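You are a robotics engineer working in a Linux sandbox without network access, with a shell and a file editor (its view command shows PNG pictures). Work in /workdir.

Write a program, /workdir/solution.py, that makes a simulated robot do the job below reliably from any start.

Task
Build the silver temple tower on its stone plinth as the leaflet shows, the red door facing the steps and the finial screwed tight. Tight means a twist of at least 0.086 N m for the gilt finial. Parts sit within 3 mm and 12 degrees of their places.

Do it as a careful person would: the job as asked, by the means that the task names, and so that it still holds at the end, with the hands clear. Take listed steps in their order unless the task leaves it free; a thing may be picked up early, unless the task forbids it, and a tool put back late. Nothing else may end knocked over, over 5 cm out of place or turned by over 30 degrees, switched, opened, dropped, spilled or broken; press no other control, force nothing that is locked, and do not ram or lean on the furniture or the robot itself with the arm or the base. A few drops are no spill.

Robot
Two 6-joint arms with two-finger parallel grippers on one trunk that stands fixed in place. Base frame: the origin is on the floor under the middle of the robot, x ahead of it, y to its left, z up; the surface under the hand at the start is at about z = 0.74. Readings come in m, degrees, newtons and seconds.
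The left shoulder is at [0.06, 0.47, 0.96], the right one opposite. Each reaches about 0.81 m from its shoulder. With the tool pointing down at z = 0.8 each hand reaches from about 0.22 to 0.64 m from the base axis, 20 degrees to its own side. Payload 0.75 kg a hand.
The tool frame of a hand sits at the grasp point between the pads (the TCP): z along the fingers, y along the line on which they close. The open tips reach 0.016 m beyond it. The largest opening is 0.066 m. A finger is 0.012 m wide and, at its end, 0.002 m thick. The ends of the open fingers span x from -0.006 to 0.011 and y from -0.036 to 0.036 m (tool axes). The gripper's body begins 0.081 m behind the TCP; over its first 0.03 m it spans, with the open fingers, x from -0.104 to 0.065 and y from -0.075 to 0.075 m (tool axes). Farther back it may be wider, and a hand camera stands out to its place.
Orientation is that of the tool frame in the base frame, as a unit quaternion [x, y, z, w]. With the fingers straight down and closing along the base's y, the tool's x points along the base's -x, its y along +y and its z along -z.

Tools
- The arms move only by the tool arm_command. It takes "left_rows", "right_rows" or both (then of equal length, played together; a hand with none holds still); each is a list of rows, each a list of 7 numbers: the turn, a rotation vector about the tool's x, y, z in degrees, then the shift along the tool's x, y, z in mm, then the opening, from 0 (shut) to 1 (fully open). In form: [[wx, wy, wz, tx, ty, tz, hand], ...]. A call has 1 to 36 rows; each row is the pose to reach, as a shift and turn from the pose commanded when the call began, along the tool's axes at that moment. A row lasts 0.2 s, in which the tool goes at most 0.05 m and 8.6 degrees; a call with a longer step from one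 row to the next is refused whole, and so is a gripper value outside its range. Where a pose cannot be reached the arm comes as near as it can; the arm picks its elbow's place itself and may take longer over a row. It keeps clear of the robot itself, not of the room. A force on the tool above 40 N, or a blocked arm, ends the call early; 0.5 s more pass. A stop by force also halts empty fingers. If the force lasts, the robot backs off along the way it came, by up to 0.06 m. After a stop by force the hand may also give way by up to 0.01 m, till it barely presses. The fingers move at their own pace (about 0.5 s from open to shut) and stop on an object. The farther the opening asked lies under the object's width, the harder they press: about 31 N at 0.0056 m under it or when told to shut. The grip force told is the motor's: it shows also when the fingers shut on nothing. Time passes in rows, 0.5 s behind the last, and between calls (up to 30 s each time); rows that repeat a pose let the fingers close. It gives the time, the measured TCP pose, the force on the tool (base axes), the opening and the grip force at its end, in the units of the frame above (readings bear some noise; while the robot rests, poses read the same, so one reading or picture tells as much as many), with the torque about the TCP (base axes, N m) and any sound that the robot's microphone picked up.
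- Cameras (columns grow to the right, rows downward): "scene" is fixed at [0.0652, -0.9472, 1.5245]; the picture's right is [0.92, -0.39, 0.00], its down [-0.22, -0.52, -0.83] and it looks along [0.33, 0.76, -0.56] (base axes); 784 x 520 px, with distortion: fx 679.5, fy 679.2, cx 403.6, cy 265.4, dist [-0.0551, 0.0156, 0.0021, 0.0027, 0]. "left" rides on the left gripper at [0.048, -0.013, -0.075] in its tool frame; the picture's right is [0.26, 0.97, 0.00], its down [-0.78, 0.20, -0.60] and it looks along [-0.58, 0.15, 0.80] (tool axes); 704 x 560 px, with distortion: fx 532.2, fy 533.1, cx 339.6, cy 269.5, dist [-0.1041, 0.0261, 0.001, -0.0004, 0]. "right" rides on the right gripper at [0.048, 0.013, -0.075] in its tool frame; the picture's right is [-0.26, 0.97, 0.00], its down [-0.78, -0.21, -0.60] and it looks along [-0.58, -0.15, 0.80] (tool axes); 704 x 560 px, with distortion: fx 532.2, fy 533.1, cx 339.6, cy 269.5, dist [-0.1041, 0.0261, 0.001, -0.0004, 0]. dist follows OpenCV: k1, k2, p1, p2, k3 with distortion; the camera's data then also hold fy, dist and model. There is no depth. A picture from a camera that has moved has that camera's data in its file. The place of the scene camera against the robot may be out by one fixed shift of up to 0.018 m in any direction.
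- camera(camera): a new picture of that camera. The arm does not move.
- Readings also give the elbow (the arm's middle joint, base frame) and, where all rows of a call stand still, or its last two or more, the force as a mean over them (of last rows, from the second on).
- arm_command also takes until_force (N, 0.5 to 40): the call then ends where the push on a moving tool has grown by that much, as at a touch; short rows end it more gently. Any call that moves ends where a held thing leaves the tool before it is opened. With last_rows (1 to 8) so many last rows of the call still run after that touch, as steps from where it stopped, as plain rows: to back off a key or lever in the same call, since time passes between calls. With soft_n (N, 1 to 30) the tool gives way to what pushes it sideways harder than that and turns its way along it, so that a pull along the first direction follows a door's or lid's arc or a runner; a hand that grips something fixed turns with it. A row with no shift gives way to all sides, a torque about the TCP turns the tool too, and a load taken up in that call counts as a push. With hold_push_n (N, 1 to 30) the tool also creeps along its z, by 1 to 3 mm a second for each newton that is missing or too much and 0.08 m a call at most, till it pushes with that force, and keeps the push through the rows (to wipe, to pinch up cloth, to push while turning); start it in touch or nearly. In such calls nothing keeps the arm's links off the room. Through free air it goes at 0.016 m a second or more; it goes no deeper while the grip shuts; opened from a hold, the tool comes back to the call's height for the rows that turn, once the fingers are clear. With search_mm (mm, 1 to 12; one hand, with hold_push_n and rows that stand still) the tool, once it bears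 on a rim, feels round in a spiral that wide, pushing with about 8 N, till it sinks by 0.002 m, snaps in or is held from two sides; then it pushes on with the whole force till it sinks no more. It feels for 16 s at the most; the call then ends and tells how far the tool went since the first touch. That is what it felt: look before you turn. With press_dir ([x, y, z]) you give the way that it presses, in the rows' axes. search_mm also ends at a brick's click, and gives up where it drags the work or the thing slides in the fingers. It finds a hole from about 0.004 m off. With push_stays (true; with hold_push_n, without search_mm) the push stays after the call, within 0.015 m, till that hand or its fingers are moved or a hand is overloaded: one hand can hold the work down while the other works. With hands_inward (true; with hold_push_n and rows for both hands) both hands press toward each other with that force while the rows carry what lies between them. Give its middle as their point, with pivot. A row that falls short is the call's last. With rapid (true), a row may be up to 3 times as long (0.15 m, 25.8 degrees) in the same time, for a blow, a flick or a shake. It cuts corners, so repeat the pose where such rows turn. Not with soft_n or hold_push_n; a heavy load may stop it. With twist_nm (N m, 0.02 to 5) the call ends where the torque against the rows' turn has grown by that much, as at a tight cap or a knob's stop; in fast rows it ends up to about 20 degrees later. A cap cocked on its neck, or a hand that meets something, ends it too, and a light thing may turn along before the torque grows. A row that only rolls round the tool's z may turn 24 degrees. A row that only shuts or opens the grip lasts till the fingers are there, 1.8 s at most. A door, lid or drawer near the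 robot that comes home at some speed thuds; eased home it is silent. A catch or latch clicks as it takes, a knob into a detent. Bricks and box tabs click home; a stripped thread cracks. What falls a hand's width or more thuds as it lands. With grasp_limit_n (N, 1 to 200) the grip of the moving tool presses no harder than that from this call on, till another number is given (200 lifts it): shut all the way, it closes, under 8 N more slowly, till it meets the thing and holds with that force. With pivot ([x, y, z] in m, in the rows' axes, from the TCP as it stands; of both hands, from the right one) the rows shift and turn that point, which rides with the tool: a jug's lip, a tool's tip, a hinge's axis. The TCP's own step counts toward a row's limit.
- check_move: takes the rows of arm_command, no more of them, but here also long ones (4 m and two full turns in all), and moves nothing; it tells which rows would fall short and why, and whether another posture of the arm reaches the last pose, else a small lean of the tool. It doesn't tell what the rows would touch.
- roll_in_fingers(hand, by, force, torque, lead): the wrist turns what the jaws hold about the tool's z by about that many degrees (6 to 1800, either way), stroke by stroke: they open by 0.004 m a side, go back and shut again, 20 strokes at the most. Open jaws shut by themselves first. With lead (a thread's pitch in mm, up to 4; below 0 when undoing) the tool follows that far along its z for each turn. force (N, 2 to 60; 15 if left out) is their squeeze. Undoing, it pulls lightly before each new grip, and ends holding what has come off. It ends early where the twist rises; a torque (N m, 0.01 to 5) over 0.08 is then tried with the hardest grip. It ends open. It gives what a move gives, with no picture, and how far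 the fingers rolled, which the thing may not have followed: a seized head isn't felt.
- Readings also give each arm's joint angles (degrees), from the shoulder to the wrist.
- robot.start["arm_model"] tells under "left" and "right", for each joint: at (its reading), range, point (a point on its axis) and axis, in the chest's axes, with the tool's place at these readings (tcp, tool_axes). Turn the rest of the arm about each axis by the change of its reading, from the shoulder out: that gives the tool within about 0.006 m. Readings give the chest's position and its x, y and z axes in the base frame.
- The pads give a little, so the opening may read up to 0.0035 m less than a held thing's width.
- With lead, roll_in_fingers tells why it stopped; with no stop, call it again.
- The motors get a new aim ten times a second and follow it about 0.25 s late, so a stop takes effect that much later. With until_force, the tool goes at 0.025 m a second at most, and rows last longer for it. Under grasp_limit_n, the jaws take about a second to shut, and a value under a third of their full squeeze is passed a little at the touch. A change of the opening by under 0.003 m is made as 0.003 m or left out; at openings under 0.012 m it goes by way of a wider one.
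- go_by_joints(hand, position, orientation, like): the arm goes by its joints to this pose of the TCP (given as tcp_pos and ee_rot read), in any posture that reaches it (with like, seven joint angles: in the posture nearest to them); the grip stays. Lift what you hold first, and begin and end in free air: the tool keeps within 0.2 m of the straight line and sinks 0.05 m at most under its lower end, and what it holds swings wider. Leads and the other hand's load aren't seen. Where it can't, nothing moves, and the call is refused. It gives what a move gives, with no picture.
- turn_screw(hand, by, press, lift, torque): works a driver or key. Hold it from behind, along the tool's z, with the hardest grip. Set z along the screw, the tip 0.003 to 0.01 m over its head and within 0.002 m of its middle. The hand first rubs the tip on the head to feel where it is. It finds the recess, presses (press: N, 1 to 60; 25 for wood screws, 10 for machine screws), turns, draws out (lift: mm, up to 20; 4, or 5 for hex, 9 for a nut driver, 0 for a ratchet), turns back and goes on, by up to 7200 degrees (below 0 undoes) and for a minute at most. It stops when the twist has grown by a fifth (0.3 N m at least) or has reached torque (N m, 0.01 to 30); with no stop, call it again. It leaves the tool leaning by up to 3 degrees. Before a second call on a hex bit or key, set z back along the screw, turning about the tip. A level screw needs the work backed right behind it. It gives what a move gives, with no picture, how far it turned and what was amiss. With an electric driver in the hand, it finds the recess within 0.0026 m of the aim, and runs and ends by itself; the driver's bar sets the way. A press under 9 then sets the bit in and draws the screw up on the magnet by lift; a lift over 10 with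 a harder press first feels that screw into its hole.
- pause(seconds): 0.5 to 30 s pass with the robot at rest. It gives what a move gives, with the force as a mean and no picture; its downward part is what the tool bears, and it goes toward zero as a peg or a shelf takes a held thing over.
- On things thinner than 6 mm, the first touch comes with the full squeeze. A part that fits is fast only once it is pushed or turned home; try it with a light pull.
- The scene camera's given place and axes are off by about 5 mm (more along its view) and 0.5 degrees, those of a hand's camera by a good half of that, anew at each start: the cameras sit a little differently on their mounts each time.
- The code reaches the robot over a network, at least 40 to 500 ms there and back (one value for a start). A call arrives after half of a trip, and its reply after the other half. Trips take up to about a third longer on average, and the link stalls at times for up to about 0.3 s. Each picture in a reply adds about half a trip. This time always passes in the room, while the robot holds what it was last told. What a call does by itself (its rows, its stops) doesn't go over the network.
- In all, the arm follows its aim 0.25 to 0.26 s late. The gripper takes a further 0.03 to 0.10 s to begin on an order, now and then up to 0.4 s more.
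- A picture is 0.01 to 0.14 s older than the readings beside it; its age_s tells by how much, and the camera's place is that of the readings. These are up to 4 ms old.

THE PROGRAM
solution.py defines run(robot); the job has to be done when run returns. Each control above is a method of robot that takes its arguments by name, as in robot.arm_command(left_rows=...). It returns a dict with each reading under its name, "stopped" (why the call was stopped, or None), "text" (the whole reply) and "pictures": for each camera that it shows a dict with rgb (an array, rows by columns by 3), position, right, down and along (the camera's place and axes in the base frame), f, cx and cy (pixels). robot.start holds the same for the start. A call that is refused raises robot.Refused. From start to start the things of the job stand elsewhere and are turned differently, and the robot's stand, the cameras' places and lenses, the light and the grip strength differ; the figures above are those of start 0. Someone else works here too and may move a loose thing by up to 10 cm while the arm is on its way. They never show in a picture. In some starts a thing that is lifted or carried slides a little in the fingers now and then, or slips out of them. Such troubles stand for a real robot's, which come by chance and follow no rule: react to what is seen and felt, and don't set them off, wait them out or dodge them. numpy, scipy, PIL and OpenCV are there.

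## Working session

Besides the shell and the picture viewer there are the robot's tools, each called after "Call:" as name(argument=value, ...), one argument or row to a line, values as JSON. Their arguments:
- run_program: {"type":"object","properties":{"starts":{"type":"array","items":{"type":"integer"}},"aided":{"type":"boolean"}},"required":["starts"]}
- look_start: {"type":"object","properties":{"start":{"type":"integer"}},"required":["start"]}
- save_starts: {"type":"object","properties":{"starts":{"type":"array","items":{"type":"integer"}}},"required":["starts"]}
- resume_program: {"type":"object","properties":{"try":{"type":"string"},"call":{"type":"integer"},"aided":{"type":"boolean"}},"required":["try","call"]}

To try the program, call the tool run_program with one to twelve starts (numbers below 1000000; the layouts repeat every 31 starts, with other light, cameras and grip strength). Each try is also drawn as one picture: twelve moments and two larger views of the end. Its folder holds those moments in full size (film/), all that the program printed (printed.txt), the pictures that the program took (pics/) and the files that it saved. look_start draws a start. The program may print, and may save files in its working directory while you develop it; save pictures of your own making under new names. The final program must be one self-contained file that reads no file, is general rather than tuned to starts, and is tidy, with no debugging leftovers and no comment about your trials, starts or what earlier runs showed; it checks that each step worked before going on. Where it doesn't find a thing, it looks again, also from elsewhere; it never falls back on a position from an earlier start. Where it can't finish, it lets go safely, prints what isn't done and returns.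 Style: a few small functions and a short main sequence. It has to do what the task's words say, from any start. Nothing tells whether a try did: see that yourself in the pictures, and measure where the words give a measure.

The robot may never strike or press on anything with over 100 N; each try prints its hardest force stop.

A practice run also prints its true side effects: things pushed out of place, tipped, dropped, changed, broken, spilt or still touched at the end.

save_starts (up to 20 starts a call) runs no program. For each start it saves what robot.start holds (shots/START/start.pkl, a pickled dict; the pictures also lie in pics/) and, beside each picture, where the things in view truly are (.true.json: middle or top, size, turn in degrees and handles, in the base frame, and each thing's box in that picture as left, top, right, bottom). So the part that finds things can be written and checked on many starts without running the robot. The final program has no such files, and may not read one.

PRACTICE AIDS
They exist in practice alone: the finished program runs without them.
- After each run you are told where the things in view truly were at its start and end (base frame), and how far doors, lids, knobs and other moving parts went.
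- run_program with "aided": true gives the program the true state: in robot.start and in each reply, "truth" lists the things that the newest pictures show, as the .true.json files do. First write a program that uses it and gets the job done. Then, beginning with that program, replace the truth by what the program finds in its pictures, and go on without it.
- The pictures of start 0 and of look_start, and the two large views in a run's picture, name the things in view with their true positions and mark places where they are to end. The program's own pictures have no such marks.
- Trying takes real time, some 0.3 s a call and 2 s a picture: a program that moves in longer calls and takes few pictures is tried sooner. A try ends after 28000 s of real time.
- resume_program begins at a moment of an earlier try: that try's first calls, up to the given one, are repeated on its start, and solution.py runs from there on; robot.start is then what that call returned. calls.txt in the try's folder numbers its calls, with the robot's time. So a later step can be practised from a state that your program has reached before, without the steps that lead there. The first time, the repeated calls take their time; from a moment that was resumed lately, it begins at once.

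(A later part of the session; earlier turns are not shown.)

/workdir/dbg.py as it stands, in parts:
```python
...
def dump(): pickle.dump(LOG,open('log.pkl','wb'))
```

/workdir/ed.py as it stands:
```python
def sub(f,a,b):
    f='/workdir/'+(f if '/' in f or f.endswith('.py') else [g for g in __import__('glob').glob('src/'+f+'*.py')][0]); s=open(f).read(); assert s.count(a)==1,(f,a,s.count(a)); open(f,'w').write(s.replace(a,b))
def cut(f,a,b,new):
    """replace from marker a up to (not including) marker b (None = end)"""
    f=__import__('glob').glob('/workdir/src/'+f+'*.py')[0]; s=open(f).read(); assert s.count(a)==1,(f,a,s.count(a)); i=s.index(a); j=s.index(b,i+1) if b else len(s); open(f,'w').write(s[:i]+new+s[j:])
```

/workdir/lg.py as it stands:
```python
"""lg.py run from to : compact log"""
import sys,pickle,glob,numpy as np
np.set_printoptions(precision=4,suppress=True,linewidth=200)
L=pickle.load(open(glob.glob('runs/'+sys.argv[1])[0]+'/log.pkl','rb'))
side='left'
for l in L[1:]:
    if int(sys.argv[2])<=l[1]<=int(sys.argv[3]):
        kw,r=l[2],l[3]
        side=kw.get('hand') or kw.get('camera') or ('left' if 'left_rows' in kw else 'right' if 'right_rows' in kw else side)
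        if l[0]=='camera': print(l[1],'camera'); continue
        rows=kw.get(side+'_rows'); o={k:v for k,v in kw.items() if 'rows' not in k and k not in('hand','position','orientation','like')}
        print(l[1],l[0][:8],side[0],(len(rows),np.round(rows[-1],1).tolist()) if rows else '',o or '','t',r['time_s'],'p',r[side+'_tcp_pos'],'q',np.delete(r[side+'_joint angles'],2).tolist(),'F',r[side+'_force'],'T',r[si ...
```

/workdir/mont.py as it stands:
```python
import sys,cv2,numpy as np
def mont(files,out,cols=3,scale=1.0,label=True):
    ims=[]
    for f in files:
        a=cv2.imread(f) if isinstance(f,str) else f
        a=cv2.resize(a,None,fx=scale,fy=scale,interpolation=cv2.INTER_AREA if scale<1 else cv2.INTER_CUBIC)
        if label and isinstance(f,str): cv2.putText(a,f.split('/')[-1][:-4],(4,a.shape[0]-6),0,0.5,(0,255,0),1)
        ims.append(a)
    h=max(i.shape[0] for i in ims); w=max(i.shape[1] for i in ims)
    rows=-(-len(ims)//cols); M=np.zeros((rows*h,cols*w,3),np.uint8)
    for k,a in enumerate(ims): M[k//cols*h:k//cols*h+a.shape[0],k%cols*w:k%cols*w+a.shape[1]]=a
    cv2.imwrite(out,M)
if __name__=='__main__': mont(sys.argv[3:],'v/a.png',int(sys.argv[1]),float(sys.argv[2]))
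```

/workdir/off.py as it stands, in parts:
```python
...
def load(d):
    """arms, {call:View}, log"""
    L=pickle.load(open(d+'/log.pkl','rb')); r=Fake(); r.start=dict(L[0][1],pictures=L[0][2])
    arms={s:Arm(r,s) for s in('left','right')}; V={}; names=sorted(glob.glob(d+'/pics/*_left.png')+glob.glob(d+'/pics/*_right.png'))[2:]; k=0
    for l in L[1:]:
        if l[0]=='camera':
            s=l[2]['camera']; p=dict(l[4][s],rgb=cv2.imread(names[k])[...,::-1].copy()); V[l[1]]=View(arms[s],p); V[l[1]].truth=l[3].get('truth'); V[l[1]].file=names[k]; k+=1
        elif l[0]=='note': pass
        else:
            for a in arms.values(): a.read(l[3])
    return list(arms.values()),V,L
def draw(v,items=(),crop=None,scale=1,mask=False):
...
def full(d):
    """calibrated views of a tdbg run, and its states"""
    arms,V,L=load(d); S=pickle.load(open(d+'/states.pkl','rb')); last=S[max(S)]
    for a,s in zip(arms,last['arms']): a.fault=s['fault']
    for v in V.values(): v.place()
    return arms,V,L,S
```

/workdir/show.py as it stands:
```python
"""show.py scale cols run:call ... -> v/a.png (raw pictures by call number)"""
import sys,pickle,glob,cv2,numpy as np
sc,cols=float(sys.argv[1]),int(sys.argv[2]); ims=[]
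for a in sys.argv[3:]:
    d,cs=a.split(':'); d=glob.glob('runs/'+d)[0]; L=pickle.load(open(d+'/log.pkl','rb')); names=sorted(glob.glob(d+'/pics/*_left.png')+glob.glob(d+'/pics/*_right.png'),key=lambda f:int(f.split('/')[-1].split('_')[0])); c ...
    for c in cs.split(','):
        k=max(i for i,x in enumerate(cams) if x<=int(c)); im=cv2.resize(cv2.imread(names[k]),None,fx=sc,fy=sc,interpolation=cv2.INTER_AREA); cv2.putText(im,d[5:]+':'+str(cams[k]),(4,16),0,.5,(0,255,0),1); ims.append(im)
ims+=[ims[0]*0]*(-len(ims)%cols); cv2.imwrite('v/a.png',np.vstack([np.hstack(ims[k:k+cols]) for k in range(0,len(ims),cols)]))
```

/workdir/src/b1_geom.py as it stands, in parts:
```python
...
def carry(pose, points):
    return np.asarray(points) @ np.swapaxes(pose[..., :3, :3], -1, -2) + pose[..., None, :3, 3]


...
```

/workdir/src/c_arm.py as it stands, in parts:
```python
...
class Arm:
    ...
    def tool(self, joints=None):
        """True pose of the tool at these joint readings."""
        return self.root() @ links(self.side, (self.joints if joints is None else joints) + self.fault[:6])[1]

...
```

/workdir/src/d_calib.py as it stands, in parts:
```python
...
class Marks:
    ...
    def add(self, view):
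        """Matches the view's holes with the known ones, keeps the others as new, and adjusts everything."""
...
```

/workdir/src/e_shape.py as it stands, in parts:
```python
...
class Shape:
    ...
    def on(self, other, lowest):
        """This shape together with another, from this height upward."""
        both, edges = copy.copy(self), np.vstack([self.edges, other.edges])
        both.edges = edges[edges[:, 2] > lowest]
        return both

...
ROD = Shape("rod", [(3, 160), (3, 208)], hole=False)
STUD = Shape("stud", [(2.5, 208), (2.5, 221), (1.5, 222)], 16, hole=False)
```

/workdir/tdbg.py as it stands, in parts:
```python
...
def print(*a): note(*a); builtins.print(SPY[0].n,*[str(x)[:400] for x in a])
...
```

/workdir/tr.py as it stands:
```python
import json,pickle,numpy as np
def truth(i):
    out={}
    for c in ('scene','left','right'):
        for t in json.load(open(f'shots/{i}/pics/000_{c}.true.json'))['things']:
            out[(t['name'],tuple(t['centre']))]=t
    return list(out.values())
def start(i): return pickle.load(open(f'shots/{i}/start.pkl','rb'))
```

```bash
cd /workdir; python3 lg.py 025_start131 343 350 | cut -c1-330;  python3 lg.py 025_start128 484 490 | cut -c1-330; python3 - <<'E'
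import pickle
for d,n in(('131',347),('128',488)):
    L=pickle.load(open('/workdir/runs/025_start%s/log.pkl'%d,'rb'))
    print([l[3]['text'] for l in L[1:] if l[1]==n][0][:300])
    seen=set()
    for l in L[1:]:
        if n-5<l[1]<n+60 and l[0]=='camera':
            for t in l[3].get('truth') or []:
                if t['name']==('wide silver roof' if d=='131' else 'widest silver roof') and str(t) not in seen: seen.add(str(t)); print(l[1],t)
E
grep -c heard runs/025_start*/notes.txt; python3 - <<'E'
import pickle,glob
for f in sorted(glob.glob('/workdir/runs/025*/log.pkl')):
    L=pickle.load(open(f,'rb'))
    print(f[-16:-8],[(l[1],l[3][k]) for l in L[1:] for k in l[3] if 'heard' in k or 'sound' in k])
E
```

```text
343 arm_comm r (4, [0.1, 0.0, -0.0, -7.5, -0.5, 9.4, 1.0])  t 714.6 p [0.3469, -0.1765, 0.7612] q [57.0, 50.2, 79.3, -24.0, 83.5, -32.7] F [-9.3, -12.7, 5.5] T [-0.19, 0.19, -0.13] op 0.0658 0.0    
344 arm_comm r (3, [0.0, -0.0, -0.0, 0.0, 0.0, -0.0, 0.0])  t 716.2 p [0.3474, -0.176, 0.7613] q [57.0, 50.2, 79.2, -24.0, 83.4, -32.7] F [-5.9, -8.3, 4.9] T [-0.23, 0.17, -0.17] op 0.0496 31.4    
345 arm_comm r (9, [0.6, -1.3, 0.5, 42.3, 1.7, -59.1, 0.0])  t 718.8 p [0.3458, -0.1756, 0.8184] q [57.2, 43.4, 79.8, -23.7, 89.4, -34.9] F [2.5, 2.8, -8.6] T [0.28, -0.22, 0.16] op 0.0496 31.4    
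346 camera
347 arm_comm r (19, [48.4, 1.6, -65.4, 81.5, -110.9, -163.1, 0.0])  t 723.9 p [0.4397, -0.1024, 0.9957] q [55.0, 21.0, 81.1, -34.8, 61.7, -116.1] F [-3.6, -5.4, -3.4] T [0.27, -0.17, 0.16] op 0.0 23.8 thud stopped in row 16 (right hand): the held thing left the tool  
348 go_by_jo l   t 725.0 p [0.3023, 0.4486, 1.146] q [5.3, -37.0, 109.7, -0.2, 80.6, 0.3] F [-3.0, -0.2, -7.2] T [-0.04, -0.47, 0.03] op 0.066 0.0    
349 arm_comm l (3, [0.0, -0.0, 0.0, -0.0, -0.0, 0.0, 1.0])  t 726.4 p [0.3023, 0.4486, 1.1463] q [5.2, -37.0, 109.7, -0.2, 80.7, 0.3] F [-2.6, -0.4, -6.4] T [-0.02, -0.43, 0.01] op 0.066 0.0    
350 arm_comm l (3, [0.0, -0.0, 0.0, -0.0, -0.0, 0.0, 1.0])  t 727.8 p [0.3022, 0.4487, 1.1466] q [5.2, -37.0, 109.6, -0.2, 80.7, 0.3] F [-1.9, -0.2, -5.4] T [-0.04, -0.39, 0.02] op 0.066 0.1    
484 arm_comm l (4, [-1.5, -0.4, -0.8, 0.0, 8.8, -8.8, 1.0])  t 1068.4 p [0.4662, 0.1579, 0.7588] q [51.4, 55.6, 68.4, -40.2, 72.8, -57.8] F [-1.5, 0.9, -7.0] T [0.14, 0.12, 0.17] op 0.066 0.2    
485 arm_comm l (3, [0.0, 0.0, 0.0, -0.0, -0.0, 0.0, 0.0])  t 1070.0 p [0.468, 0.1554, 0.7604] q [51.5, 55.5, 68.0, -40.2, 72.6, -57.8] F [13.5, -17.1, -4.4] T [0.22, 0.19, 0.23] op 0.0568 28.1    
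486 arm_comm l (9, [1.8, 0.7, 0.4, 40.2, -9.6, -38.7, 0.0])  t 1072.7 p [0.4629, 0.1629, 0.815] q [51.4, 48.9, 69.9, -39.1, 77.9, -61.3] F [11.8, -15.1, -10.1] T [-0.26, -0.17, -0.24] op 0.0568 28.1    
487 camera
488 arm_comm l (20, [47.0, -36.1, -140.2, -30.1, 103.5, -110.5, 0.0])  t 1077.8 p [0.4847, 0.059, 0.8728] q [47.1, 48.1, 51.1, -9.6, 72.0, 34.5] F [10.7, -11.5, 2.5] T [0.13, 0.25, 0.06] op 0.0 19.9  stopped in row 16 (left hand): the held thing left the tool;  
489 go_by_jo l   t 1078.9 p [0.4846, 0.059, 0.8727] q [47.1, 48.1, 51.2, -9.6, 72.0, 34.5] F [5.9, -4.5, 1.0] T [0.05, 0.08, 0.0] op 0.0 19.0    
490 arm_comm l (3, [-0.0, -0.0, 0.0, 0.0, 0.0, 0.0, 0.6])  t 1080.9 p [0.4846, 0.0591, 0.8728] q [47.1, 48.1, 51.2, -9.6, 72.0, 34.9] F [1.2, 0.5, -1.0] T [-0.2, -0.04, -0.05] op 0.0381 0.1    
time_s: 723.9
left_tcp_pos: [0.3025, 0.4486, 1.146]
left_ee_rot: [0.041, 0.972, -0.009, 0.231]
left_force: [0.6, 0.4, 0.4]
left_wrist_torque: [0.03, -0.02, -0.01]
left_opening: 0.066
left_grasp_force: 0.1
left_joint angles: [5.2, -37.0, 0.0, 109.7, -0.2, 80.6, 0.3]
left_elbow: [-0.072, 0.4821, 1.234
346 {'name': 'wide silver roof', 'centre': [0.341, -0.18, 0.806], 'size': [0.051, 0.051, 0.017], 'yaw': 97.0, 'tilt': 0, 'foot_top_z': [0.797, 0.815]}
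359 {'name': 'wide silver roof', 'centre': [0.347, -0.007, 0.749], 'size': [0.051, 0.051, 0.017], 'yaw': 146.0, 'tilt': 180, 'foot_top_z': [0.74, 0.757]}
time_s: 1077.8
left_tcp_pos: [0.4847, 0.059, 0.8728]
left_ee_rot: [0.129, 0.985, 0.012, 0.111]
left_force: [10.7, -11.5, 2.5]
left_wrist_torque: [0.13, 0.25, 0.06]
left_opening: 0.0
left_grasp_force: 19.9
left_joint angles: [47.1, 48.1, 0.0, 51.1, -9.6, 72.0, 34.5]
left_elbow: [0.239, 0.277, 1.1161]
487 {'name': 'widest silver roof', 'centre': [0.473, 0.185, 0.804], 'size': [0.058, 0.058, 0.017], 'yaw': 150.0, 'tilt': 1, 'foot_top_z': [0.795, 0.813]}
498 {'name': 'widest silver roof', 'centre': [0.493, 0.041, 0.748], 'size': [0.058, 0.058, 0.017], 'yaw': -137.0, 'tilt': 0, 'foot_top_z': [0.74, 0.757]}
runs/025_start125/notes.txt:0
runs/025_start126/notes.txt:0
runs/025_start127/notes.txt:0
runs/025_start128/notes.txt:0
runs/025_start129/notes.txt:0
runs/025_start130/notes.txt:0
runs/025_start131/notes.txt:0
runs/025_start132/notes.txt:0
runs/025_start133/notes.txt:0
runs/025_start134/notes.txt:0
runs/025_start135/notes.txt:0
runs/025_start136/notes.txt:0
start125 []
start126 []
start127 []
start128 []
start129 [(809, 'thud, thud')]
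start130 []
start131 [(347, 'thud')]
start132 []
start133 []
start134 []
start135 []
start136 []
```

```bash
cd /workdir; n(){ awk -v a=$2 -v b=$3 '$1>=a && $1<=b' runs/025_start$1/notes.txt | grep -v -E "^ *[0-9]+ (plinth|finial) \[" | cut -c1-150; }; n 129 740 815; python3 lg.py 025_start129 803 811 | cut -c1-300; echo; n 129 170 205; python3 show.py 0.6 3 025_start129:796,798,800,804,813 
```

```text
 744 sink 0.214 [-0.6 -0.2 -0.2  0.   0.3 -0.1]
 746 sink 0.2 [ 0.2 -1.2  2.2 -0.  -0.6 -0.5]
 747 sink 0.2 [ 0.5 -1.2  2.1 -0.1 -0.3 -0.3]
 752 refit plinth [ 0.1  0.1  0.   0.   0.  -0.1] 0.5
 752 sits crown block [-0.1  0.3 -1.3  0.   0.  -0.6] 0.89
 752 MOVE finial right tilt 42 0 [ 0.43  -0.257  0.749] -> [ 0.32  -0.045  0.74 ]
 754 refit finial [0.  1.1 0.  0.9 0.  0. ] 0.85
 760 at grasp [ 0.   0.8 -0.5 -0.1  0.   0. ]
 773 MOVE finial left tilt 0 0 [ 0.32  -0.045  0.758] -> [0.408 0.069 0.951]
 778 refit finial [-1.  1.  0.  0.  0.  0.] 0.74
 786 at grasp [ 0.7 -0.3 -0.   0.1 -0.1  0.1]
 789 held [-1.1  0.6  0.   0.   0.9 -0. ] 0.93
 793 held [ 0.2 -0.   0.  -0.  -0.2 -0. ] 0.76
 795 held [ 0.  -0.   0.   0.  -0.1 -0. ] 0.72
 795 rod [0.013 0.022] [-0.022  0.039] [-3.6  0.8] 0.61
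 799 held [-0.1  0.   0.  -0.   0.2 -0. ] 0.82
 808 sink 0.214 [-0.2  1.3 -0.3  0.6  0.3  0. ]
 813 refit plinth [-4.4  1.   0.   0.   0.   0.3] 0.4
 813 sits finial [ 2.3  0.5 -5.7  0.   0.   0. ] -0.12
 813 Trying again, as the finial is not to be seen on the tower.
803 arm_comm l (4, [-0.0, 0.0, -0.0, -0.1, 0.2, 3.0, 0.0])  t 1496.4 p [0.4044, 0.0689, 0.9826] q [49.4, 38.5, 46.8, -0.1, 95.8, 53.3] F [8.8, -11.2, 0.9] T [0.14, -0.03, 0.03] op 0.0171 21.4    
804 arm_comm l (4, [-0.2, -0.2, 0.2, 1.3, -0.4, -0.1, 0.0])  t 1497.9 p [0.4045, 0.0691, 0.9828] q [49.4, 38.4, 46.9, -0.2, 95.8, 53.3] F [13.4, -14.9, 3.5] T [0.06, 0.2, 0.02] op 0.0171 21.1    
805 arm_comm l (4, [-0.1, -0.1, 0.0, 0.2, 0.4, 0.0, 0.0])  t 1499.3 p [0.404, 0.0697, 0.9816] q [49.4, 38.4, 47.2, -0.2, 95.7, 53.3] F [20.1, -24.4, 7.2] T [0.24, 0.34, 0.0] op 0.0171 20.9    
806 arm_comm l (4, [0.6, -0.6, 0.0, -1.7, -2.0, -4.7, 0.0])  t 1500.8 p [0.4053, 0.0691, 0.9841] q [49.5, 38.4, 46.7, -0.6, 95.7, 53.3] F [-4.9, 6.3, -8.6] T [-0.23, -0.06, -0.04] op 0.0171 20.8    
807 arm_comm l (7, [-0.3, 0.8, -0.2, 1.1, 2.2, 15.8, 0.0])  t 1502.8 p [0.4041, 0.0688, 0.9794] q [49.5, 37.5, 49.1, -0.2, 93.7, 53.3] F [17.5, -21.6, 9.9] T [0.38, 0.19, 0.02] op 0.0171 20.7    
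808 arm_comm l (4, [-2.1, 1.2, 0.0, -1.0, 0.4, 27.3, 0.0])  t 1504.2 p [0.4044, 0.0686, 0.9705] q [49.5, 37.8, 50.3, -0.3, 92.4, 53.3] F [2.2, -3.0, 11.7] T [0.3, 0.32, 0.0] op 0.0163 20.9    
809 arm_comm l (3, [0.0, -0.0, 0.0, 0.0, 0.0, 0.0, 0.5])  t 1506.5 p [0.4043, 0.0686, 0.9703] q [49.5, 37.8, 50.3, -0.3, 92.4, 53.3] F [3.1, -4.5, 1.7] T [0.17, 0.04, 0.02] op 0.0312 0.1 thud, thud   
810 arm_comm l (6, [0.2, -0.1, -0.1, 0.0, 0.8, -47.3, 0.5])  t 1508.4 p [0.4044, 0.0691, 1.0054] q [49.5, 40.4, 39.1, -0.3, 102.3, 53.4] F [-21.2, 24.7, -10.9] T [-0.36, -0.2, -0.07] op 0.0312 0.1    
811 arm_comm l (3, [-0.0, -0.0, -0.0, 0.0, 0.0, 0.0, 1.0])  t 1510.6 p [0.4044, 0.0691, 1.0053] q [49.5, 40.4, 39.1, -0.3, 102.3, 53.4] F [2.6, -4.3, 1.9] T [0.14, 0.02, 0.0] op 0.0661 0.1    

 171 held [-0.4 -0.1  0.6  0.   2.1 -0. ] 1.46
 173 held [ 0.  -0.  -0.1 -0.  -0.1 -0. ] 1.3
 173 rod [-0.027  0.048] [-0.061 -0.022] [0.1 0.1] 0.73
 179 held [-0.1  0.   0.2 -0.   0.6  0. ] 1.52
 185 sink 0.214 [ 0.3 -1.   1.1 -0.4 -0.   0.1]
 193 sink 0.2 [ 0.5 -1.1  0.9 -0.6 -0.  -0.2]
 194 sink 0.171 [ 0.1 -1.3  0.2 -0.6 -0.  -0.2]
 195 sink 0.142 [ 0.6 -1.2  0.3 -0.4  0.  -0.2]
 196 sink 0.114 [ 0.5 -0.9  0.7 -0.3 -0.1  0.1]
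 197 sink 0.085 [ 0.5 -1.5  0.2 -0.3 -0.2 -0.3]
 198 sink 0.056 [ 0.5 -1.4  0.7 -0.3  0.1 -0.3]
 200 sink 0.027 [ 1.5 -1.9  5.1 -0.4 -0.4 -0.1]
 200 Trying again, as the terrace sticks on the rod.
```

View /workdir/v/a.png

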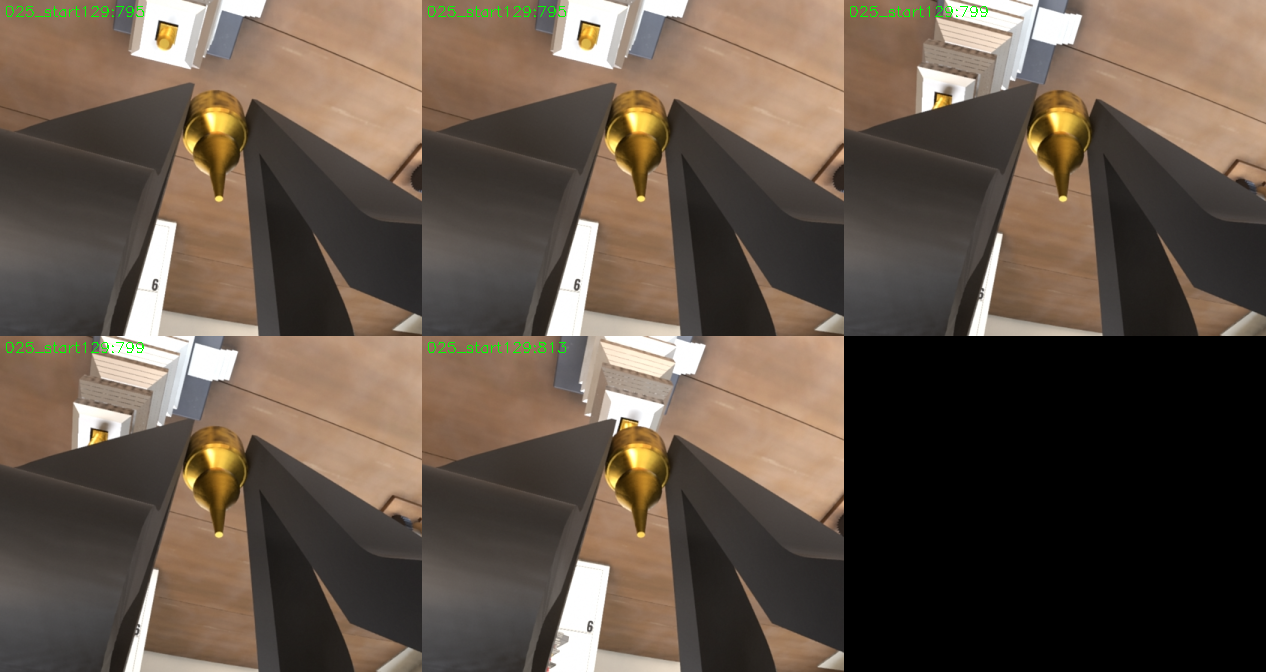

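```bash
cd /workdir; cat > tt.py <<'E'
"""tt.py run name from to : truth history"""
import sys,pickle,glob
L=pickle.load(open(glob.glob('runs/'+sys.argv[1])[0]+'/log.pkl','rb')); last={}
for l in L[1:]:
    if int(sys.argv[3])<=l[1]<=int(sys.argv[4]) and l[0]=='camera':
        for n in sys.argv[2].split(','):
            s=[(t['centre'],t['yaw'],t['tilt']) for t in l[3].get('truth') or [] if n in t['name']]
            if s and s!=last.get(n): last[n]=s; print(l[1],n,*s)
E
python3 tt.py 025_start129 plinth,finial 700 830; grep -h " rod " runs/025_start129/notes.txt;  grep -h "refit plinth" runs/025_start129/notes.txt
```

```text
716 plinth ([0.407, 0.077, 0.851], -176.0, 0)
716 finial ([0.43, -0.257, 0.749], -53.0, 90)
778 finial ([0.318, -0.045, 0.758], 180.0, 0)
789 finial ([0.316, -0.042, 0.806], 180.0, 1)
793 finial ([0.421, 0.089, 0.993], 4.0, 2)
795 finial ([0.387, 0.107, 0.995], 4.0, 1)
799 finial ([0.405, 0.069, 0.993], 4.0, 1)
813 finial ([0.023, 0.109, 0.146], -17.0, 107)
 173 rod [-0.027  0.048] [-0.061 -0.022] [0.1 0.1] 0.73
 307 rod [-0.034  0.029] [ 0.018 -0.03 ] [-0.4  0.5] 0.83
 346 rod [-0.061  0.022] [ 0.028 -0.048] [-0.6  0.5] 0.78
 382 rod [-0.045  0.   ] [ 0.034 -0.029] [0.7 0.2] 0.9
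 436 rod [-0.022  0.039] [-0.052 -0.019] [-0.  -0.4] 0.73
 477 rod [-0.027  0.048] [-0.006 -0.034] [-0.  -0.4] 0.61
 518 rod [-0.022  0.039] [-0.034 -0.029] [-0.3 -0.1] 0.73
 559 rod [-0.017  0.03 ] [ 0.028 -0.048] [-0.3  0.3] 0.93
 600 rod [-0.017  0.03 ] [ 0.028 -0.048] [-0.   0.6] 0.74
 645 rod [-0.045  0.   ] [ 0.034 -0.029] [ 0.4 -0.1] 0.47
 691 rod [0.004 0.025] [-0.027 -0.022] [ 0.5 -0.3] 0.97
 730 rod [0.004 0.025] [-0.006 -0.034] [0. 0.] 0.97
 795 rod [0.013 0.022] [-0.022  0.039] [-3.6  0.8] 0.61
  49 refit plinth [ 0.5 -0.8  0.   0.   0.   0. ] 0.38
  63 refit plinth [0.1 4.1 0.  0.  0.  0.1] 0.63
 329 refit plinth [-0.2  0.4  0.   0.   0.  -0. ] 0.64
 363 refit plinth [-0.2  0.9  0.   0.   0.  -0.1] 0.63
 420 refit plinth [ 0.4 -0.3  0.   0.   0.   0. ] 0.72
 461 refit plinth [ 0.2 -0.5  0.   0.   0.   0.1] 0.49
 499 refit plinth [-0.6 -0.1  0.   0.   0.  -0.2] 0.51
 538 refit plinth [ 0.2 -0.3  0.   0.   0.   0.4] 0.46
 578 refit plinth [-0.1  0.5  0.   0.   0.  -0.1] 0.5
 628 refit plinth [-0.1  0.5  0.   0.   0.  -0. ] 0.46
 667 refit plinth [ 0.4 -0.1  0.   0.   0.  -0. ] 0.46
 716 refit plinth [ 0.5  0.   0.   0.   0.  -0. ] 0.51
 752 refit plinth [ 0.1  0.1  0.   0.   0.  -0.1] 0.5
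 813 refit plinth [-4.4  1.   0.   0.   0.   0.3] 0.4
```

```bash
cd /workdir; sed -i "s/cams=\[l\[1\] for l in L\[1:\] if l\[0\]=='camera'\]/cams=[l[1] for l in L[1:] if l[0]=='camera' and l[2]['camera']!='scene']/" show.py
python3 - <<'E'
from ed import *
sub('off.py',"        if l[0]=='camera':\n","        if l[0]=='camera' and l[2]['camera']=='scene': pass\n        elif l[0]=='camera':\n")
sub('off.py',"names=sorted(glob.glob(d+'/pics/*_left.png')+glob.glob(d+'/pics/*_right.png'))[2:]; k=0","names=sorted(glob.glob(d+'/pics/*_left.png')+glob.glob(d+'/pics/*_right.png'),key=lambda f:int(f.split('/')[-1].split('_')[0]))[-sum(l[0]=='camera' and l[2]['camera']!='scene' for l in L[1:]):]; k=0")
E
cat > st.py <<'E'
"""st.py runprefix : stats from notes"""
import sys,glob,re,numpy as np
np.set_printoptions(precision=2,suppress=True,linewidth=200)
Q={}; 
for f in sorted(glob.glob('runs/%s*/notes.txt'%sys.argv[1])):
    st=f.split('start')[1].split('/')[0]; part=''; out=[]; nd=0
    for l in open(f):
        w=l.split()
        if len(w)<2 or not w[0].isdigit(): continue
        if w[1]=='MOVE': part=w[2]; nd=0
        nums=lambda: [float(x) for x in re.findall(r'-?\d+\.?\d*',l[l.rindex('['):])]
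        if w[1] in('rod','held','sits','refit'):
            k=w[1]+(' '+w[2] if w[1] in('sits','refit') and w[2] in('plinth','shrine','finial') else ' fin' if part=='finial' and w[1] in ('rod','held') else ''); Q.setdefault(k,[]).append((float(w[-1]),st,w[0]))
        if w[1]=='rod' and np.hypot(*nums()[:2])>1.6: out.append('%s rod %s %s'%(w[0],part,nums()))
        if w[1]=='held' and (np.abs(nums()[:3]).max()>2.6 or np.abs(nums()[3:6]).max()>3.5): out.append('%s held %s %s'%(w[0],part,nums()))
        if w[1]=='sink' and w[2]=='0.214':
            nd+=1
            if nd>1: out.append('%s dab%d %s'%(w[0],nd,part))
        if w[1]=='at' and np.abs(nums()[:3]).max()>2.2: out.append('%s grasp %s %s'%(w[0],part,nums()[:3]))
    print(st,' | '.join(out))
for k,v in Q.items():
    v.sort(); print(k,len(v),'med',v[len(v)//2][0],' '.join('%.2f@%s:%s'%x for x in v[:9]))
E
python3 st.py 025
```

```text
125 156 held shrine [-0.0, 1.8, 0.7, 3.8, -0.0, 0.0, 1.56] | 370 held spacer [1.0, -1.4, 0.3, -4.0, -0.0, -0.0, 1.34] | 400 dab2 spacer | 408 dab3 spacer | 443 rod wide [-1.5, 1.1, 0.77] | 481 held spacer [-1.1, 0.7, 0.3, -0.0, 4.4, 0.0, 1.45] | 485 held spacer [1.0, -0.1, 0.6, 0.0, -5.2, 0.0, 1.07] | 791 held crown [-0.8, 0.6, 1.8, 0.0, 3.9, 0.0, 0.96]
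126 70 held terrace [-0.1, 0.1, 2.8, 0.0, -3.9, 0.0, 0.8] | 73 held terrace [-0.7, 0.1, -1.4, 0.0, 4.1, 0.0, 1.17] | 393 held wide [-3.9, -0.4, 0.6, -0.0, -0.6, -0.0, 0.46] | 427 dab2 wide | 432 dab3 wide | 491 dab2 spacer | 501 dab3 spacer | 613 dab2 narrow | 616 dab3 narrow | 643 held spacer [2.1, -0.0, 0.4, -0.0, -4.1, -0.0, 1.23]
127 132 held shrine [2.7, 1.0, -0.0, 0.0, -2.9, 0.0, 1.81] | 312 held spacer [-1.0, 2.9, -0.5, 3.1, 0.0, 0.0, 1.57]
128 133 grasp shrine [-3.4, -0.3, 1.4] | 136 held shrine [-0.2, -3.2, 3.2, -0.4, 0.0, 0.0, 1.51] | 266 held widest [0.7, 0.9, -3.0, -0.0, 1.1, -0.0, 0.9] | 408 grasp widest [2.2, -1.9, -3.0] | 411 held widest [-0.2, 0.9, -3.1, -0.0, 1.4, 0.0, 0.8] | 484 grasp widest [-0.8, 3.3, -2.7] | 487 held widest [3.0, -1.0, -1.1, -0.0, -1.4, 0.0, 0.74] | 859 held spacer [-0.0, 0.0, -3.3, -0.0, 0.2, 0.0, 1.26] | 916 held wide [3.1, -0.2, 0.6, 0.0, -1.3, -0.0, 0.75] | 967 held spacer [-1.0, 0.4, -0.9, -0.0, 3.7, -0.0, 1.15] | 1251 grasp crown [4.2, 9.9, -2.9]
129 277 grasp shrine [-2.6, -0.6, 1.7] | 375 held spacer [3.2, -0.0, -0.6, -0.0, -4.0, -0.0, 1.06] | 431 held wide [0.2, 2.0, 3.7, 1.4, -0.0, -0.0, 0.84] | 725 held crown [0.4, -0.4, 3.2, -0.0, -1.4, -0.0, 0.94] | 795 rod finial [-3.6, 0.8, 0.61]
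130 277 dab2 spacer | 531 rod narrow [-4.0, -2.3, 0.76] | 570 held spacer [1.2, -0.1, -0.8, 0.0, -4.4, 0.0, 1.02] | 576 rod spacer [-4.5, -2.5, 1.17] | 593 dab2 spacer | 602 dab3 spacer | 654 dab2 narrowest
131 170 held shrine [0.3, 5.9, -0.9, 3.1, -0.0, 0.0, 1.53] | 191 dab2 shrine | 200 dab3 shrine | 317 dab2 spacer | 326 dab3 spacer
132 380 rod spacer [-5.5, 1.2, 0.82] | 465 held spacer [-1.6, 0.5, -1.1, 0.0, -4.4, 0.0, 1.44] | 470 held spacer [-0.8, -0.1, 0.4, 0.0, 4.1, -0.0, 1.45]
133 799 held spacer [0.1, -2.1, -0.5, -5.6, 0.0, 0.0, 1.1] | 840 held narrowest [0.6, -0.5, 2.7, -1.1, 0.0, 0.0, 0.75] | 874 held crown [0.2, -0.2, 0.4, -3.7, -0.0, -0.0, 0.53] | 879 held crown [0.3, 0.9, 2.1, 5.3, 0.0, 0.0, 0.71] | 881 held crown [-0.1, -0.9, -0.6, -5.1, -0.0, 0.0, 0.89] | 921 grasp finial [0.1, 0.1, -29.4] | 989 grasp finial [-12.4, 0.3, -8.7]
134 
135 212 held shrine [-0.1, -2.9, -1.1, -5.5, -0.0, -0.0, 1.21] | 253 held widest [0.1, 0.1, -4.9, 0.6, -0.0, -0.0, 0.91] | 797 rod finial [-0.0, -1.7, 1.09]
136 
refit plinth 164 med 0.51 0.20@136:678 0.22@130:774 0.23@125:878 0.24@127:674 0.24@133:1135 0.27@128:950 0.30@126:455 0.31@134:488 0.31@135:816
refit 153 med 1.34 -0.98@125:283 -0.75@134:352 0.58@133:404 0.61@133:307 0.81@133:630 0.87@133:609 0.87@133:834 0.88@129:671 0.88@133:741
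held 546 med 0.99 0.39@133:317 0.46@126:393 0.46@126:528 0.47@126:317 0.51@126:535 0.51@129:344 0.52@126:400 0.53@125:441 0.53@125:443
rod 134 med 0.91 0.01@133:500 0.21@133:583 0.34@133:695 0.47@129:645 0.48@133:359 0.49@128:1067 0.52@128:861 0.61@129:477 0.64@135:255
sits 129 med 0.85 -0.35@131:400 -0.35@131:452 -0.35@131:764 -0.34@131:504 -0.34@131:556 -0.34@131:712 -0.33@131:608 -0.33@131:660 0.19@130:558
refit shrine 53 med 1.21 -0.83@126:104 0.70@132:123 0.82@126:99 0.86@126:179 0.91@126:101 0.91@127:110 0.94@126:181 0.98@126:174 1.01@132:125
sits shrine 17 med 0.2 -0.24@133:148 -0.06@125:188 -0.01@126:242 0.05@133:199 0.07@133:251 0.12@133:303 0.13@135:239 0.17@126:293 0.20@128:173
refit finial 21 med 0.74 0.49@136:639 0.55@133:1097 0.59@135:784 0.63@125:842 0.66@133:910 0.67@132:691 0.70@136:619 0.71@127:621 0.73@127:600
held fin 32 med 0.83 0.58@133:1115 0.62@135:797 0.63@133:1110 0.65@133:1113 0.65@135:795 0.68@133:1121 0.70@135:803 0.72@127:653 0.72@129:795
rod fin 8 med 1.06 0.61@129:795 0.80@136:656 0.91@133:1115 0.94@132:729 1.06@130:756 1.09@135:797 1.12@125:857 1.19@127:653
sits finial 14 med 0.72 -0.29@129:916 -0.28@129:1072 -0.28@129:968 -0.27@129:864 -0.26@129:1020 -0.25@129:1124 -0.12@129:813 0.72@136:678 0.75@125:878
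```

```bash
cd /workdir; for x in "130 500 610" "132 360 400" "133 470 600"; do set -- $x; awk -v a=$2 -v b=$3 '$1>=a && $1<=b' runs/025_start$1/notes.txt | grep -E " (rod|MOVE|refit plinth|Trying)|sink 0.214" | cut -c1-150; python3 tt.py 025_start$1 plinth $2 $3; done; python3 show.py 0.55 4 025_start130:529,531,574,576 025_start132:378,380 025_start133:498,500,581,583 025_start129:793,795
```

```text
 510 refit plinth [-3.7 -3.   0.   0.   0.   0.6] 0.37
 510 MOVE narrow roof right tilt 37 0 [ 0.458 -0.154  0.748] -> [0.398 0.058 0.896]
 531 rod [0.006 0.034] [-0.008 -0.044] [-4.  -2.3] 0.76
 540 sink 0.214 [ 1.4 -0.9 -1.8 -0.1  0.  -0.1]
 558 refit plinth [-3.6 -3.1  0.   0.   0.  -0.2] 0.34
 558 MOVE spacer left tilt 33 0 [0.536 0.15  0.746] -> [0.398 0.059 0.913]
 576 rod [0.025 0.   ] [-0.035  0.   ] [-4.5 -2.5] 1.17
 583 sink 0.214 [-2.4  1.5  6.5  0.9  0.9  0.3]
 593 sink 0.214 [-3.   4.   8.1  0.9  1.2 -0.4]
 602 sink 0.214 [-0.6  0.2  1.   0.   0.2 -0.3]
510 plinth ([0.392, 0.064, 0.851], 173.0, 0)
 380 rod [-0.006  0.034] [ 0.004 -0.025] [-5.5  1.2] 0.82
 390 sink 0.214 [ 0.7  0.2 -0.4 -0.2 -0.  -0.4]
362 plinth ([0.369, -0.037, 0.851], 161.0, 0)
 476 MOVE spacer left tilt 33 0 [0.27  0.005 0.746] -> [0.348 0.175 0.857]
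 500 rod [0.027 0.022] [-0.033  0.012] [-1.1  0.2] 0.01
 500 Trying again, as the rod is not where it should be.
 559 MOVE spacer left tilt 33 0 [0.269 0.006 0.746] -> [0.348 0.176 0.857]
 583 rod [0.027 0.022] [-0.033  0.012] [-0.4  0.1] 0.21
 595 sink 0.214 [-0.6  0.2  0.2 -0.2  0.1  0. ]
481 plinth ([0.353, 0.172, 0.851], 75.0, 0)
```

View /workdir/v/a.png

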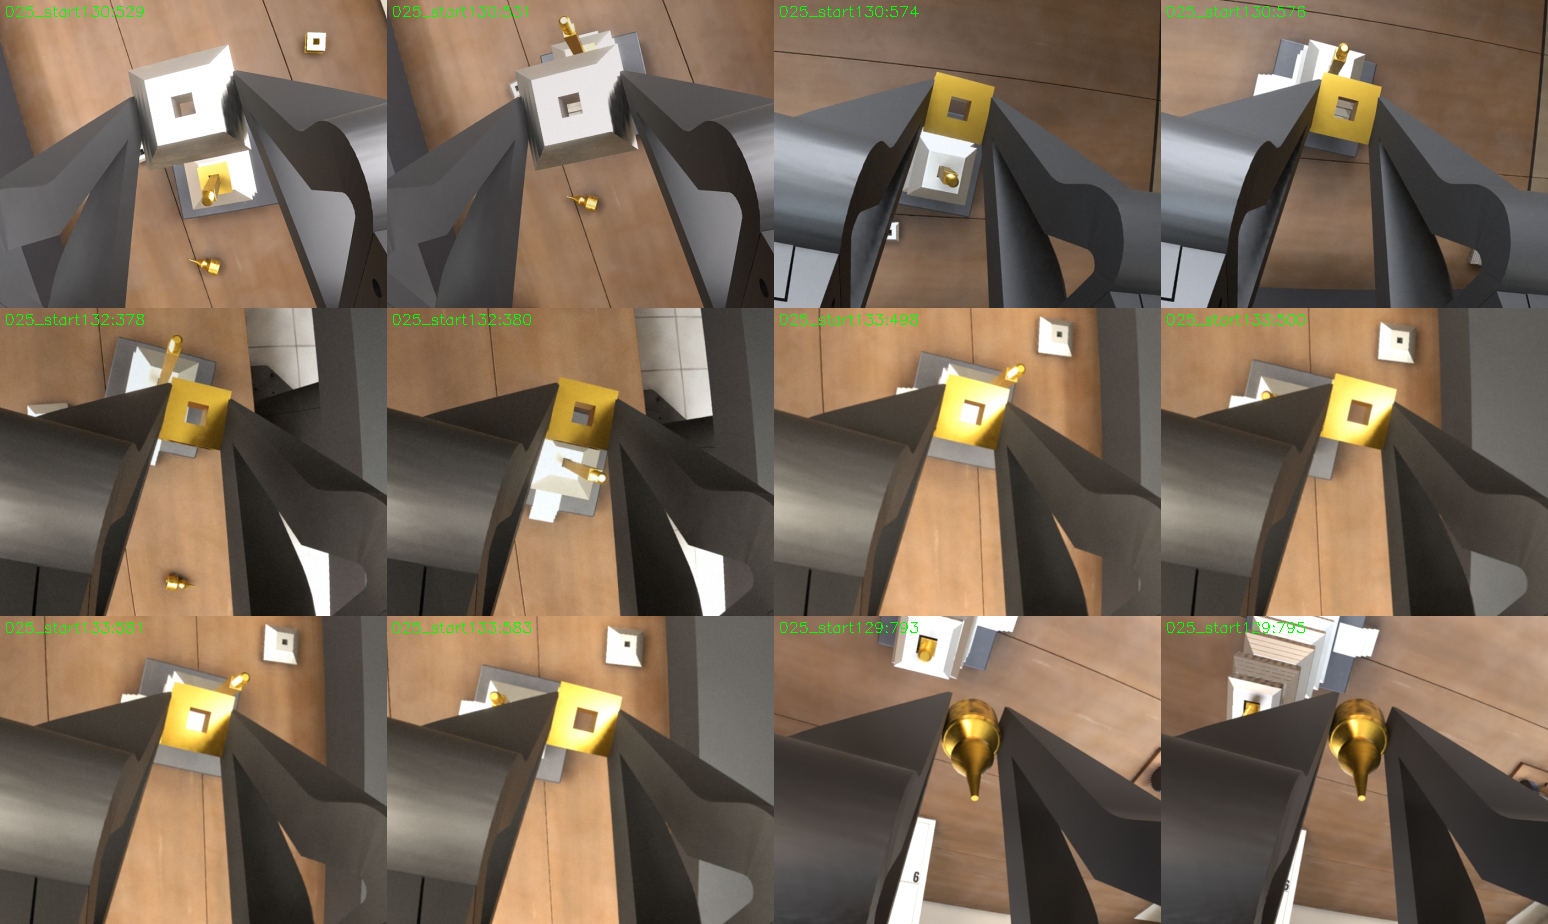

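```bash
cd /workdir; cat > o11.py <<'E'
from off import *
ims=[]
for d,cs,lev in(('129',(793,795),.211),('133',(498,500),.117)):
    arms,V,L,S=full('runs/025_start'+d)
    for c in cs:
        P=S[max(k for k in S if k<=c)]['bench']['plinth']; v=V[c]
        ims.append(draw(v,[(STUD.on(ROD,lev),P)],mask=True)[:400])
cv2.imwrite('v/a.png',np.vstack([np.hstack(ims[:2]),np.hstack(ims[2:])]))
E
python3 o11.py
```

```text
(no output)
```

View /workdir/v/a.png

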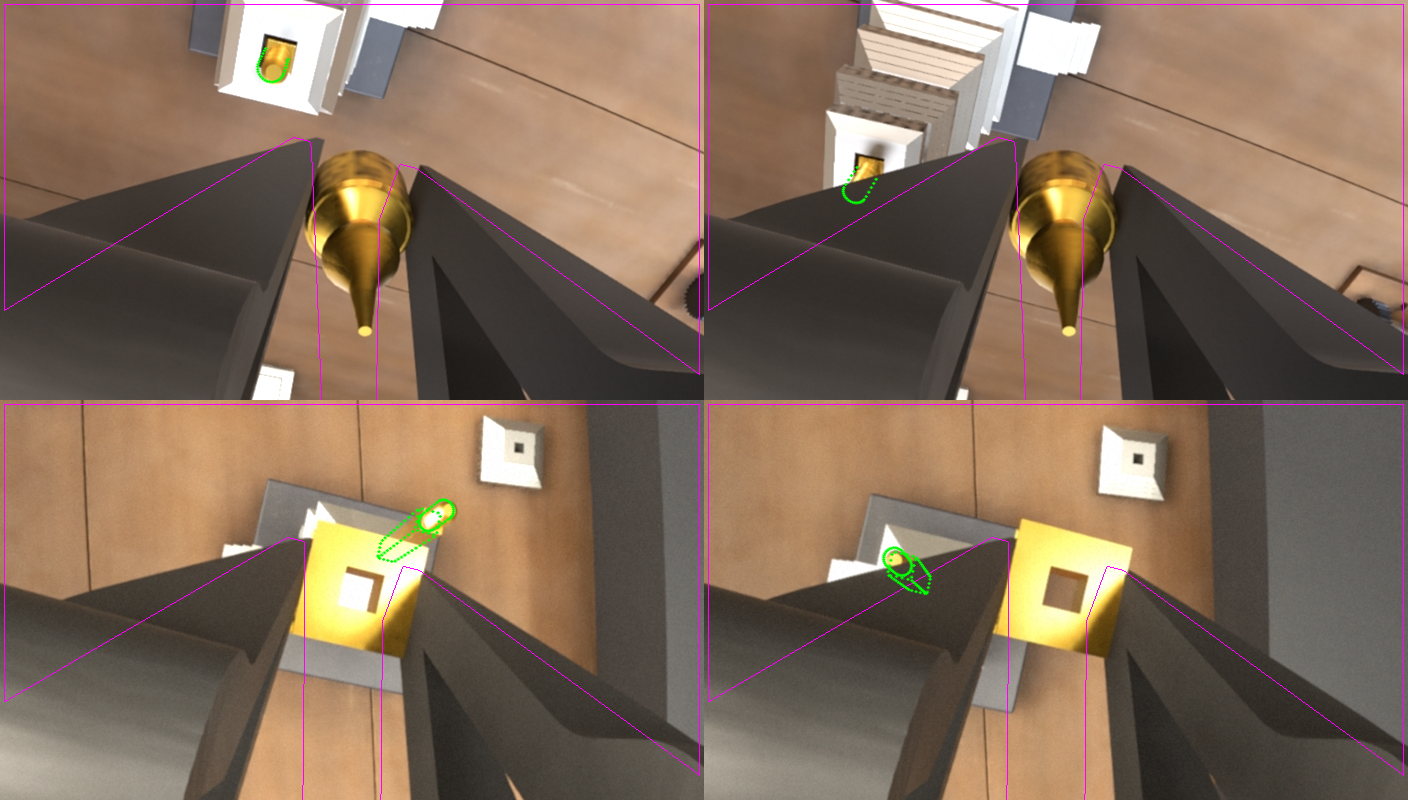

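```bash
cd /workdir; cat > o12.py <<'E'
from off import *
arms,V,L,S=full('runs/025_start133')
op={}; o={}
for l in L[1:]:
    if l[0]!='camera': o=l[3]
    elif l[2]['camera']!='scene': op[l[1]]=o[l[2]['camera']+'_opening']
G={}
for c,v in V.items(): G.setdefault((v.arm.side,round(op[c]*1000/2)*2),[]).append(c)
print({k:len(v) for k,v in G.items()})
ims=[]; out={}
for k in sorted(G):
    if k in (('left',66),('left',38),('left',18),('left',20),('right',66)):
        st=np.array([V[c].rgb for c in G[k]][:40]); im=np.percentile(st,80,axis=0).astype(np.uint8); out[k]=(im,inv(V[G[k][0]].arm.tool(V[G[k][0]].joints))@V[G[k][0]].pose,V[G[k][0]].matrix,V[G[k][0]].dist,np.median([op[c] for c in G[k]])); ims.append(im[...,::-1])
pickle.dump(out,open('v/fing.pkl','wb')); print(list(out))
cv2.imwrite('v/a.png',np.vstack([np.hstack(ims[:2]),np.hstack(ims[2:4])]))
E
python3 o12.py
```

```text
{('left', 66): 94, ('right', 66): 66, ('left', 56): 8, ('left', 32): 4, ('left', 18): 19, ('left', 50): 4, ('left', 64): 2, ('right', 64): 1, ('left', 42): 4, ('left', 36): 4, ('left', 28): 4, ('left', 20): 4, ('left', 16): 4, ('left', 38): 16}
[('left', 18), ('left', 20), ('left', 38), ('left', 66), ('right', 66)]
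```

View /workdir/v/a.png

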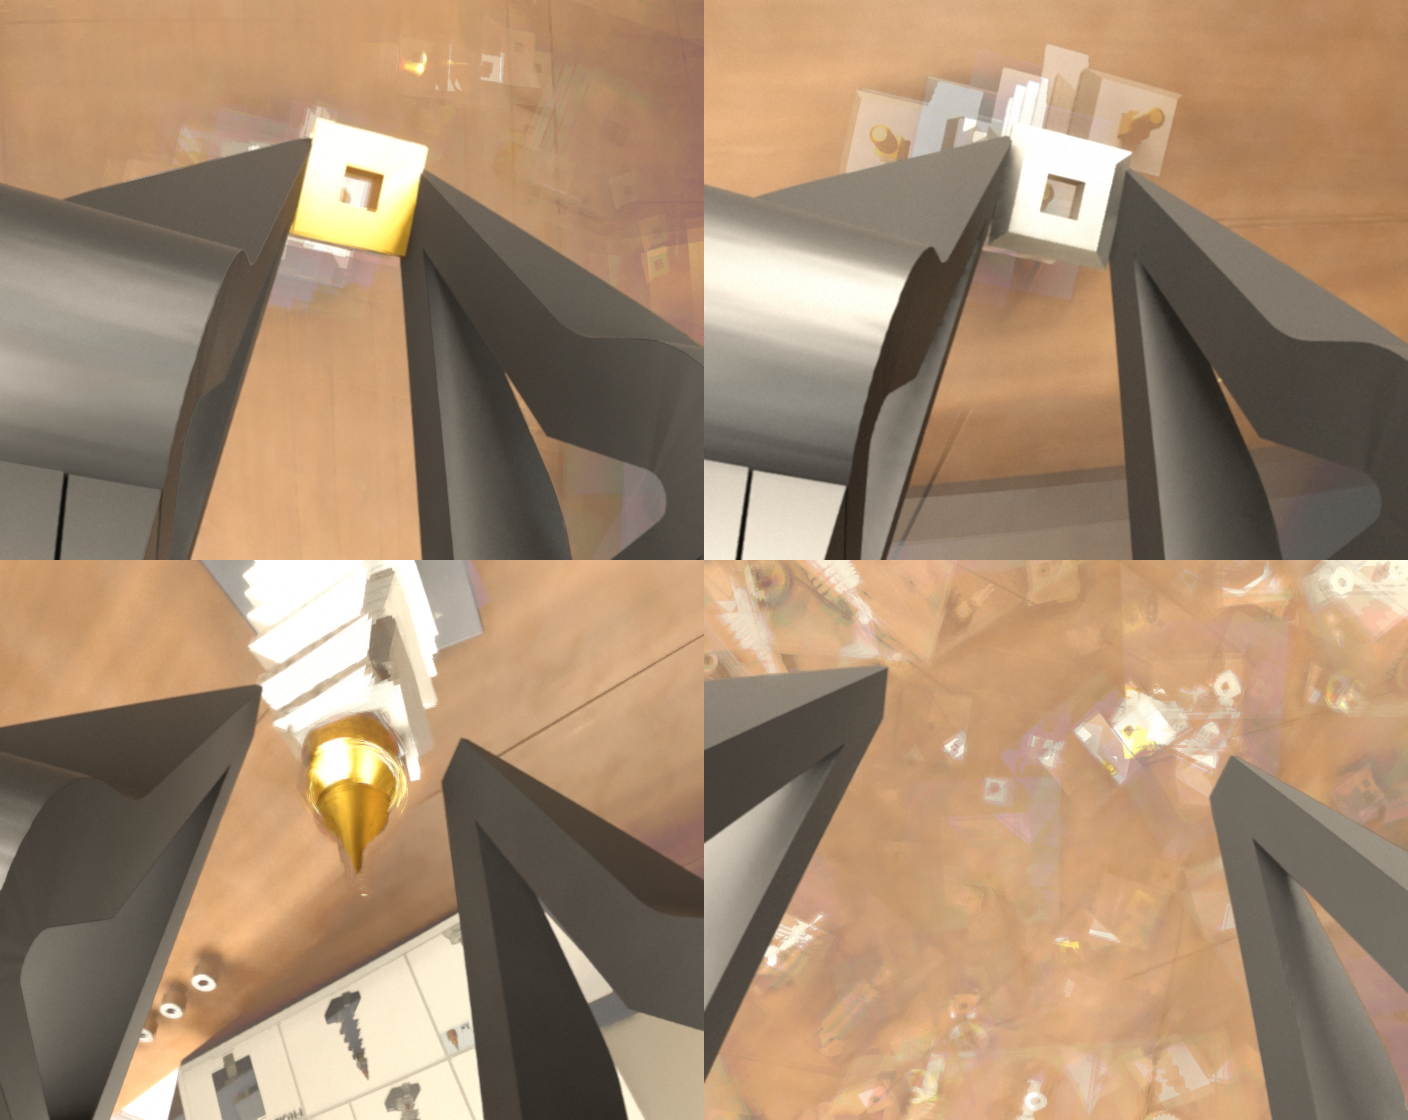

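```bash
cd /workdir; cat > o13.py <<'E'
from off import *
F=pickle.load(open('v/fing.pkl','rb'))
lines={18:[[(310,138),(65,198)],[(424,171),(704,345)]],38:[[(260,126),(0,167)],[(462,178),(704,328)]],66:[[(183,107),(0,120)],[(532,195),(704,305)]]}
def res(p):
    r=[]
    for k,ls in lines.items():
        im,M,K,D,op=F['left',k]
        for side,l in zip((-1,1),ls):
            u=cv2.undistortPoints(np.array(l,float)[:,None],K,D)[:,0]; rays=np.c_[u,[1,1]]@M[:3,:3].T; n=np.cross(*rays); n/=norm(n)
            for b in (0,.03,.06): r.append(n@(np.array([p[0]+p[1]*b,side*(op/2+p[2]+p[3]*b)+p[4],.016-b])-M[:3,3]))
    return np.array(r)*1e3
s=least_squares(res,[.009,.24,.003,.2,0]); print(s.x,s.fun.round(2))
E
python3 o13.py
```

```text
[ 0.0105  0.1513 -0.005   0.5674 -0.0026] [-0.22  0.05  0.32  0.22  0.72  1.21  0.29  0.05 -0.2   0.07  0.06  0.06  0.61 -0.15 -0.9   0.39 -0.81 -2.01]
```

```bash
cd /workdir; cat > o13.py <<'E'
from off import *
F=pickle.load(open('v/fing.pkl','rb')); ims=[]
for k in (('left',18),('right',66),('left',38),('left',66)):
    im,M,K,D,op=F[k]; im=np.ascontiguousarray(im[...,::-1]); print(k,op,M[:3,3])
    for (kx,ky),col in(((.24,.2),(255,0,255)),((.24,.45),(0,255,0))):
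        for side in(-1,1):
            P=np.array([(0.003 + x * (0.006 + kx * b), side * (op / 2 + thick * (0.003 + ky * b)), 0.016 - b) for b in np.linspace(0,.08,13) for x in (-1, 0, 1) for thick in (0, 1)])
            P=carry(inv(M),P); px=(P/P[:,2:]@K.T)[P[:,2]>.02,:2]; cv2.polylines(im,[cv2.convexHull(px.astype(np.int32))],True,col,1)
    ims.append(im)
cv2.imwrite('v/a.png',np.vstack([np.hstack(ims[:2]),np.hstack(ims[2:4])]))
E
python3 o13.py
```

```text
('left', 18) 0.0189 [ 0.0463 -0.0152 -0.0734]
('right', 66) 0.0659 [ 0.0446  0.0153 -0.071 ]
('left', 38) 0.0377 [ 0.0463 -0.0152 -0.0734]
('left', 66) 0.0659 [ 0.0463 -0.0152 -0.0734]
```

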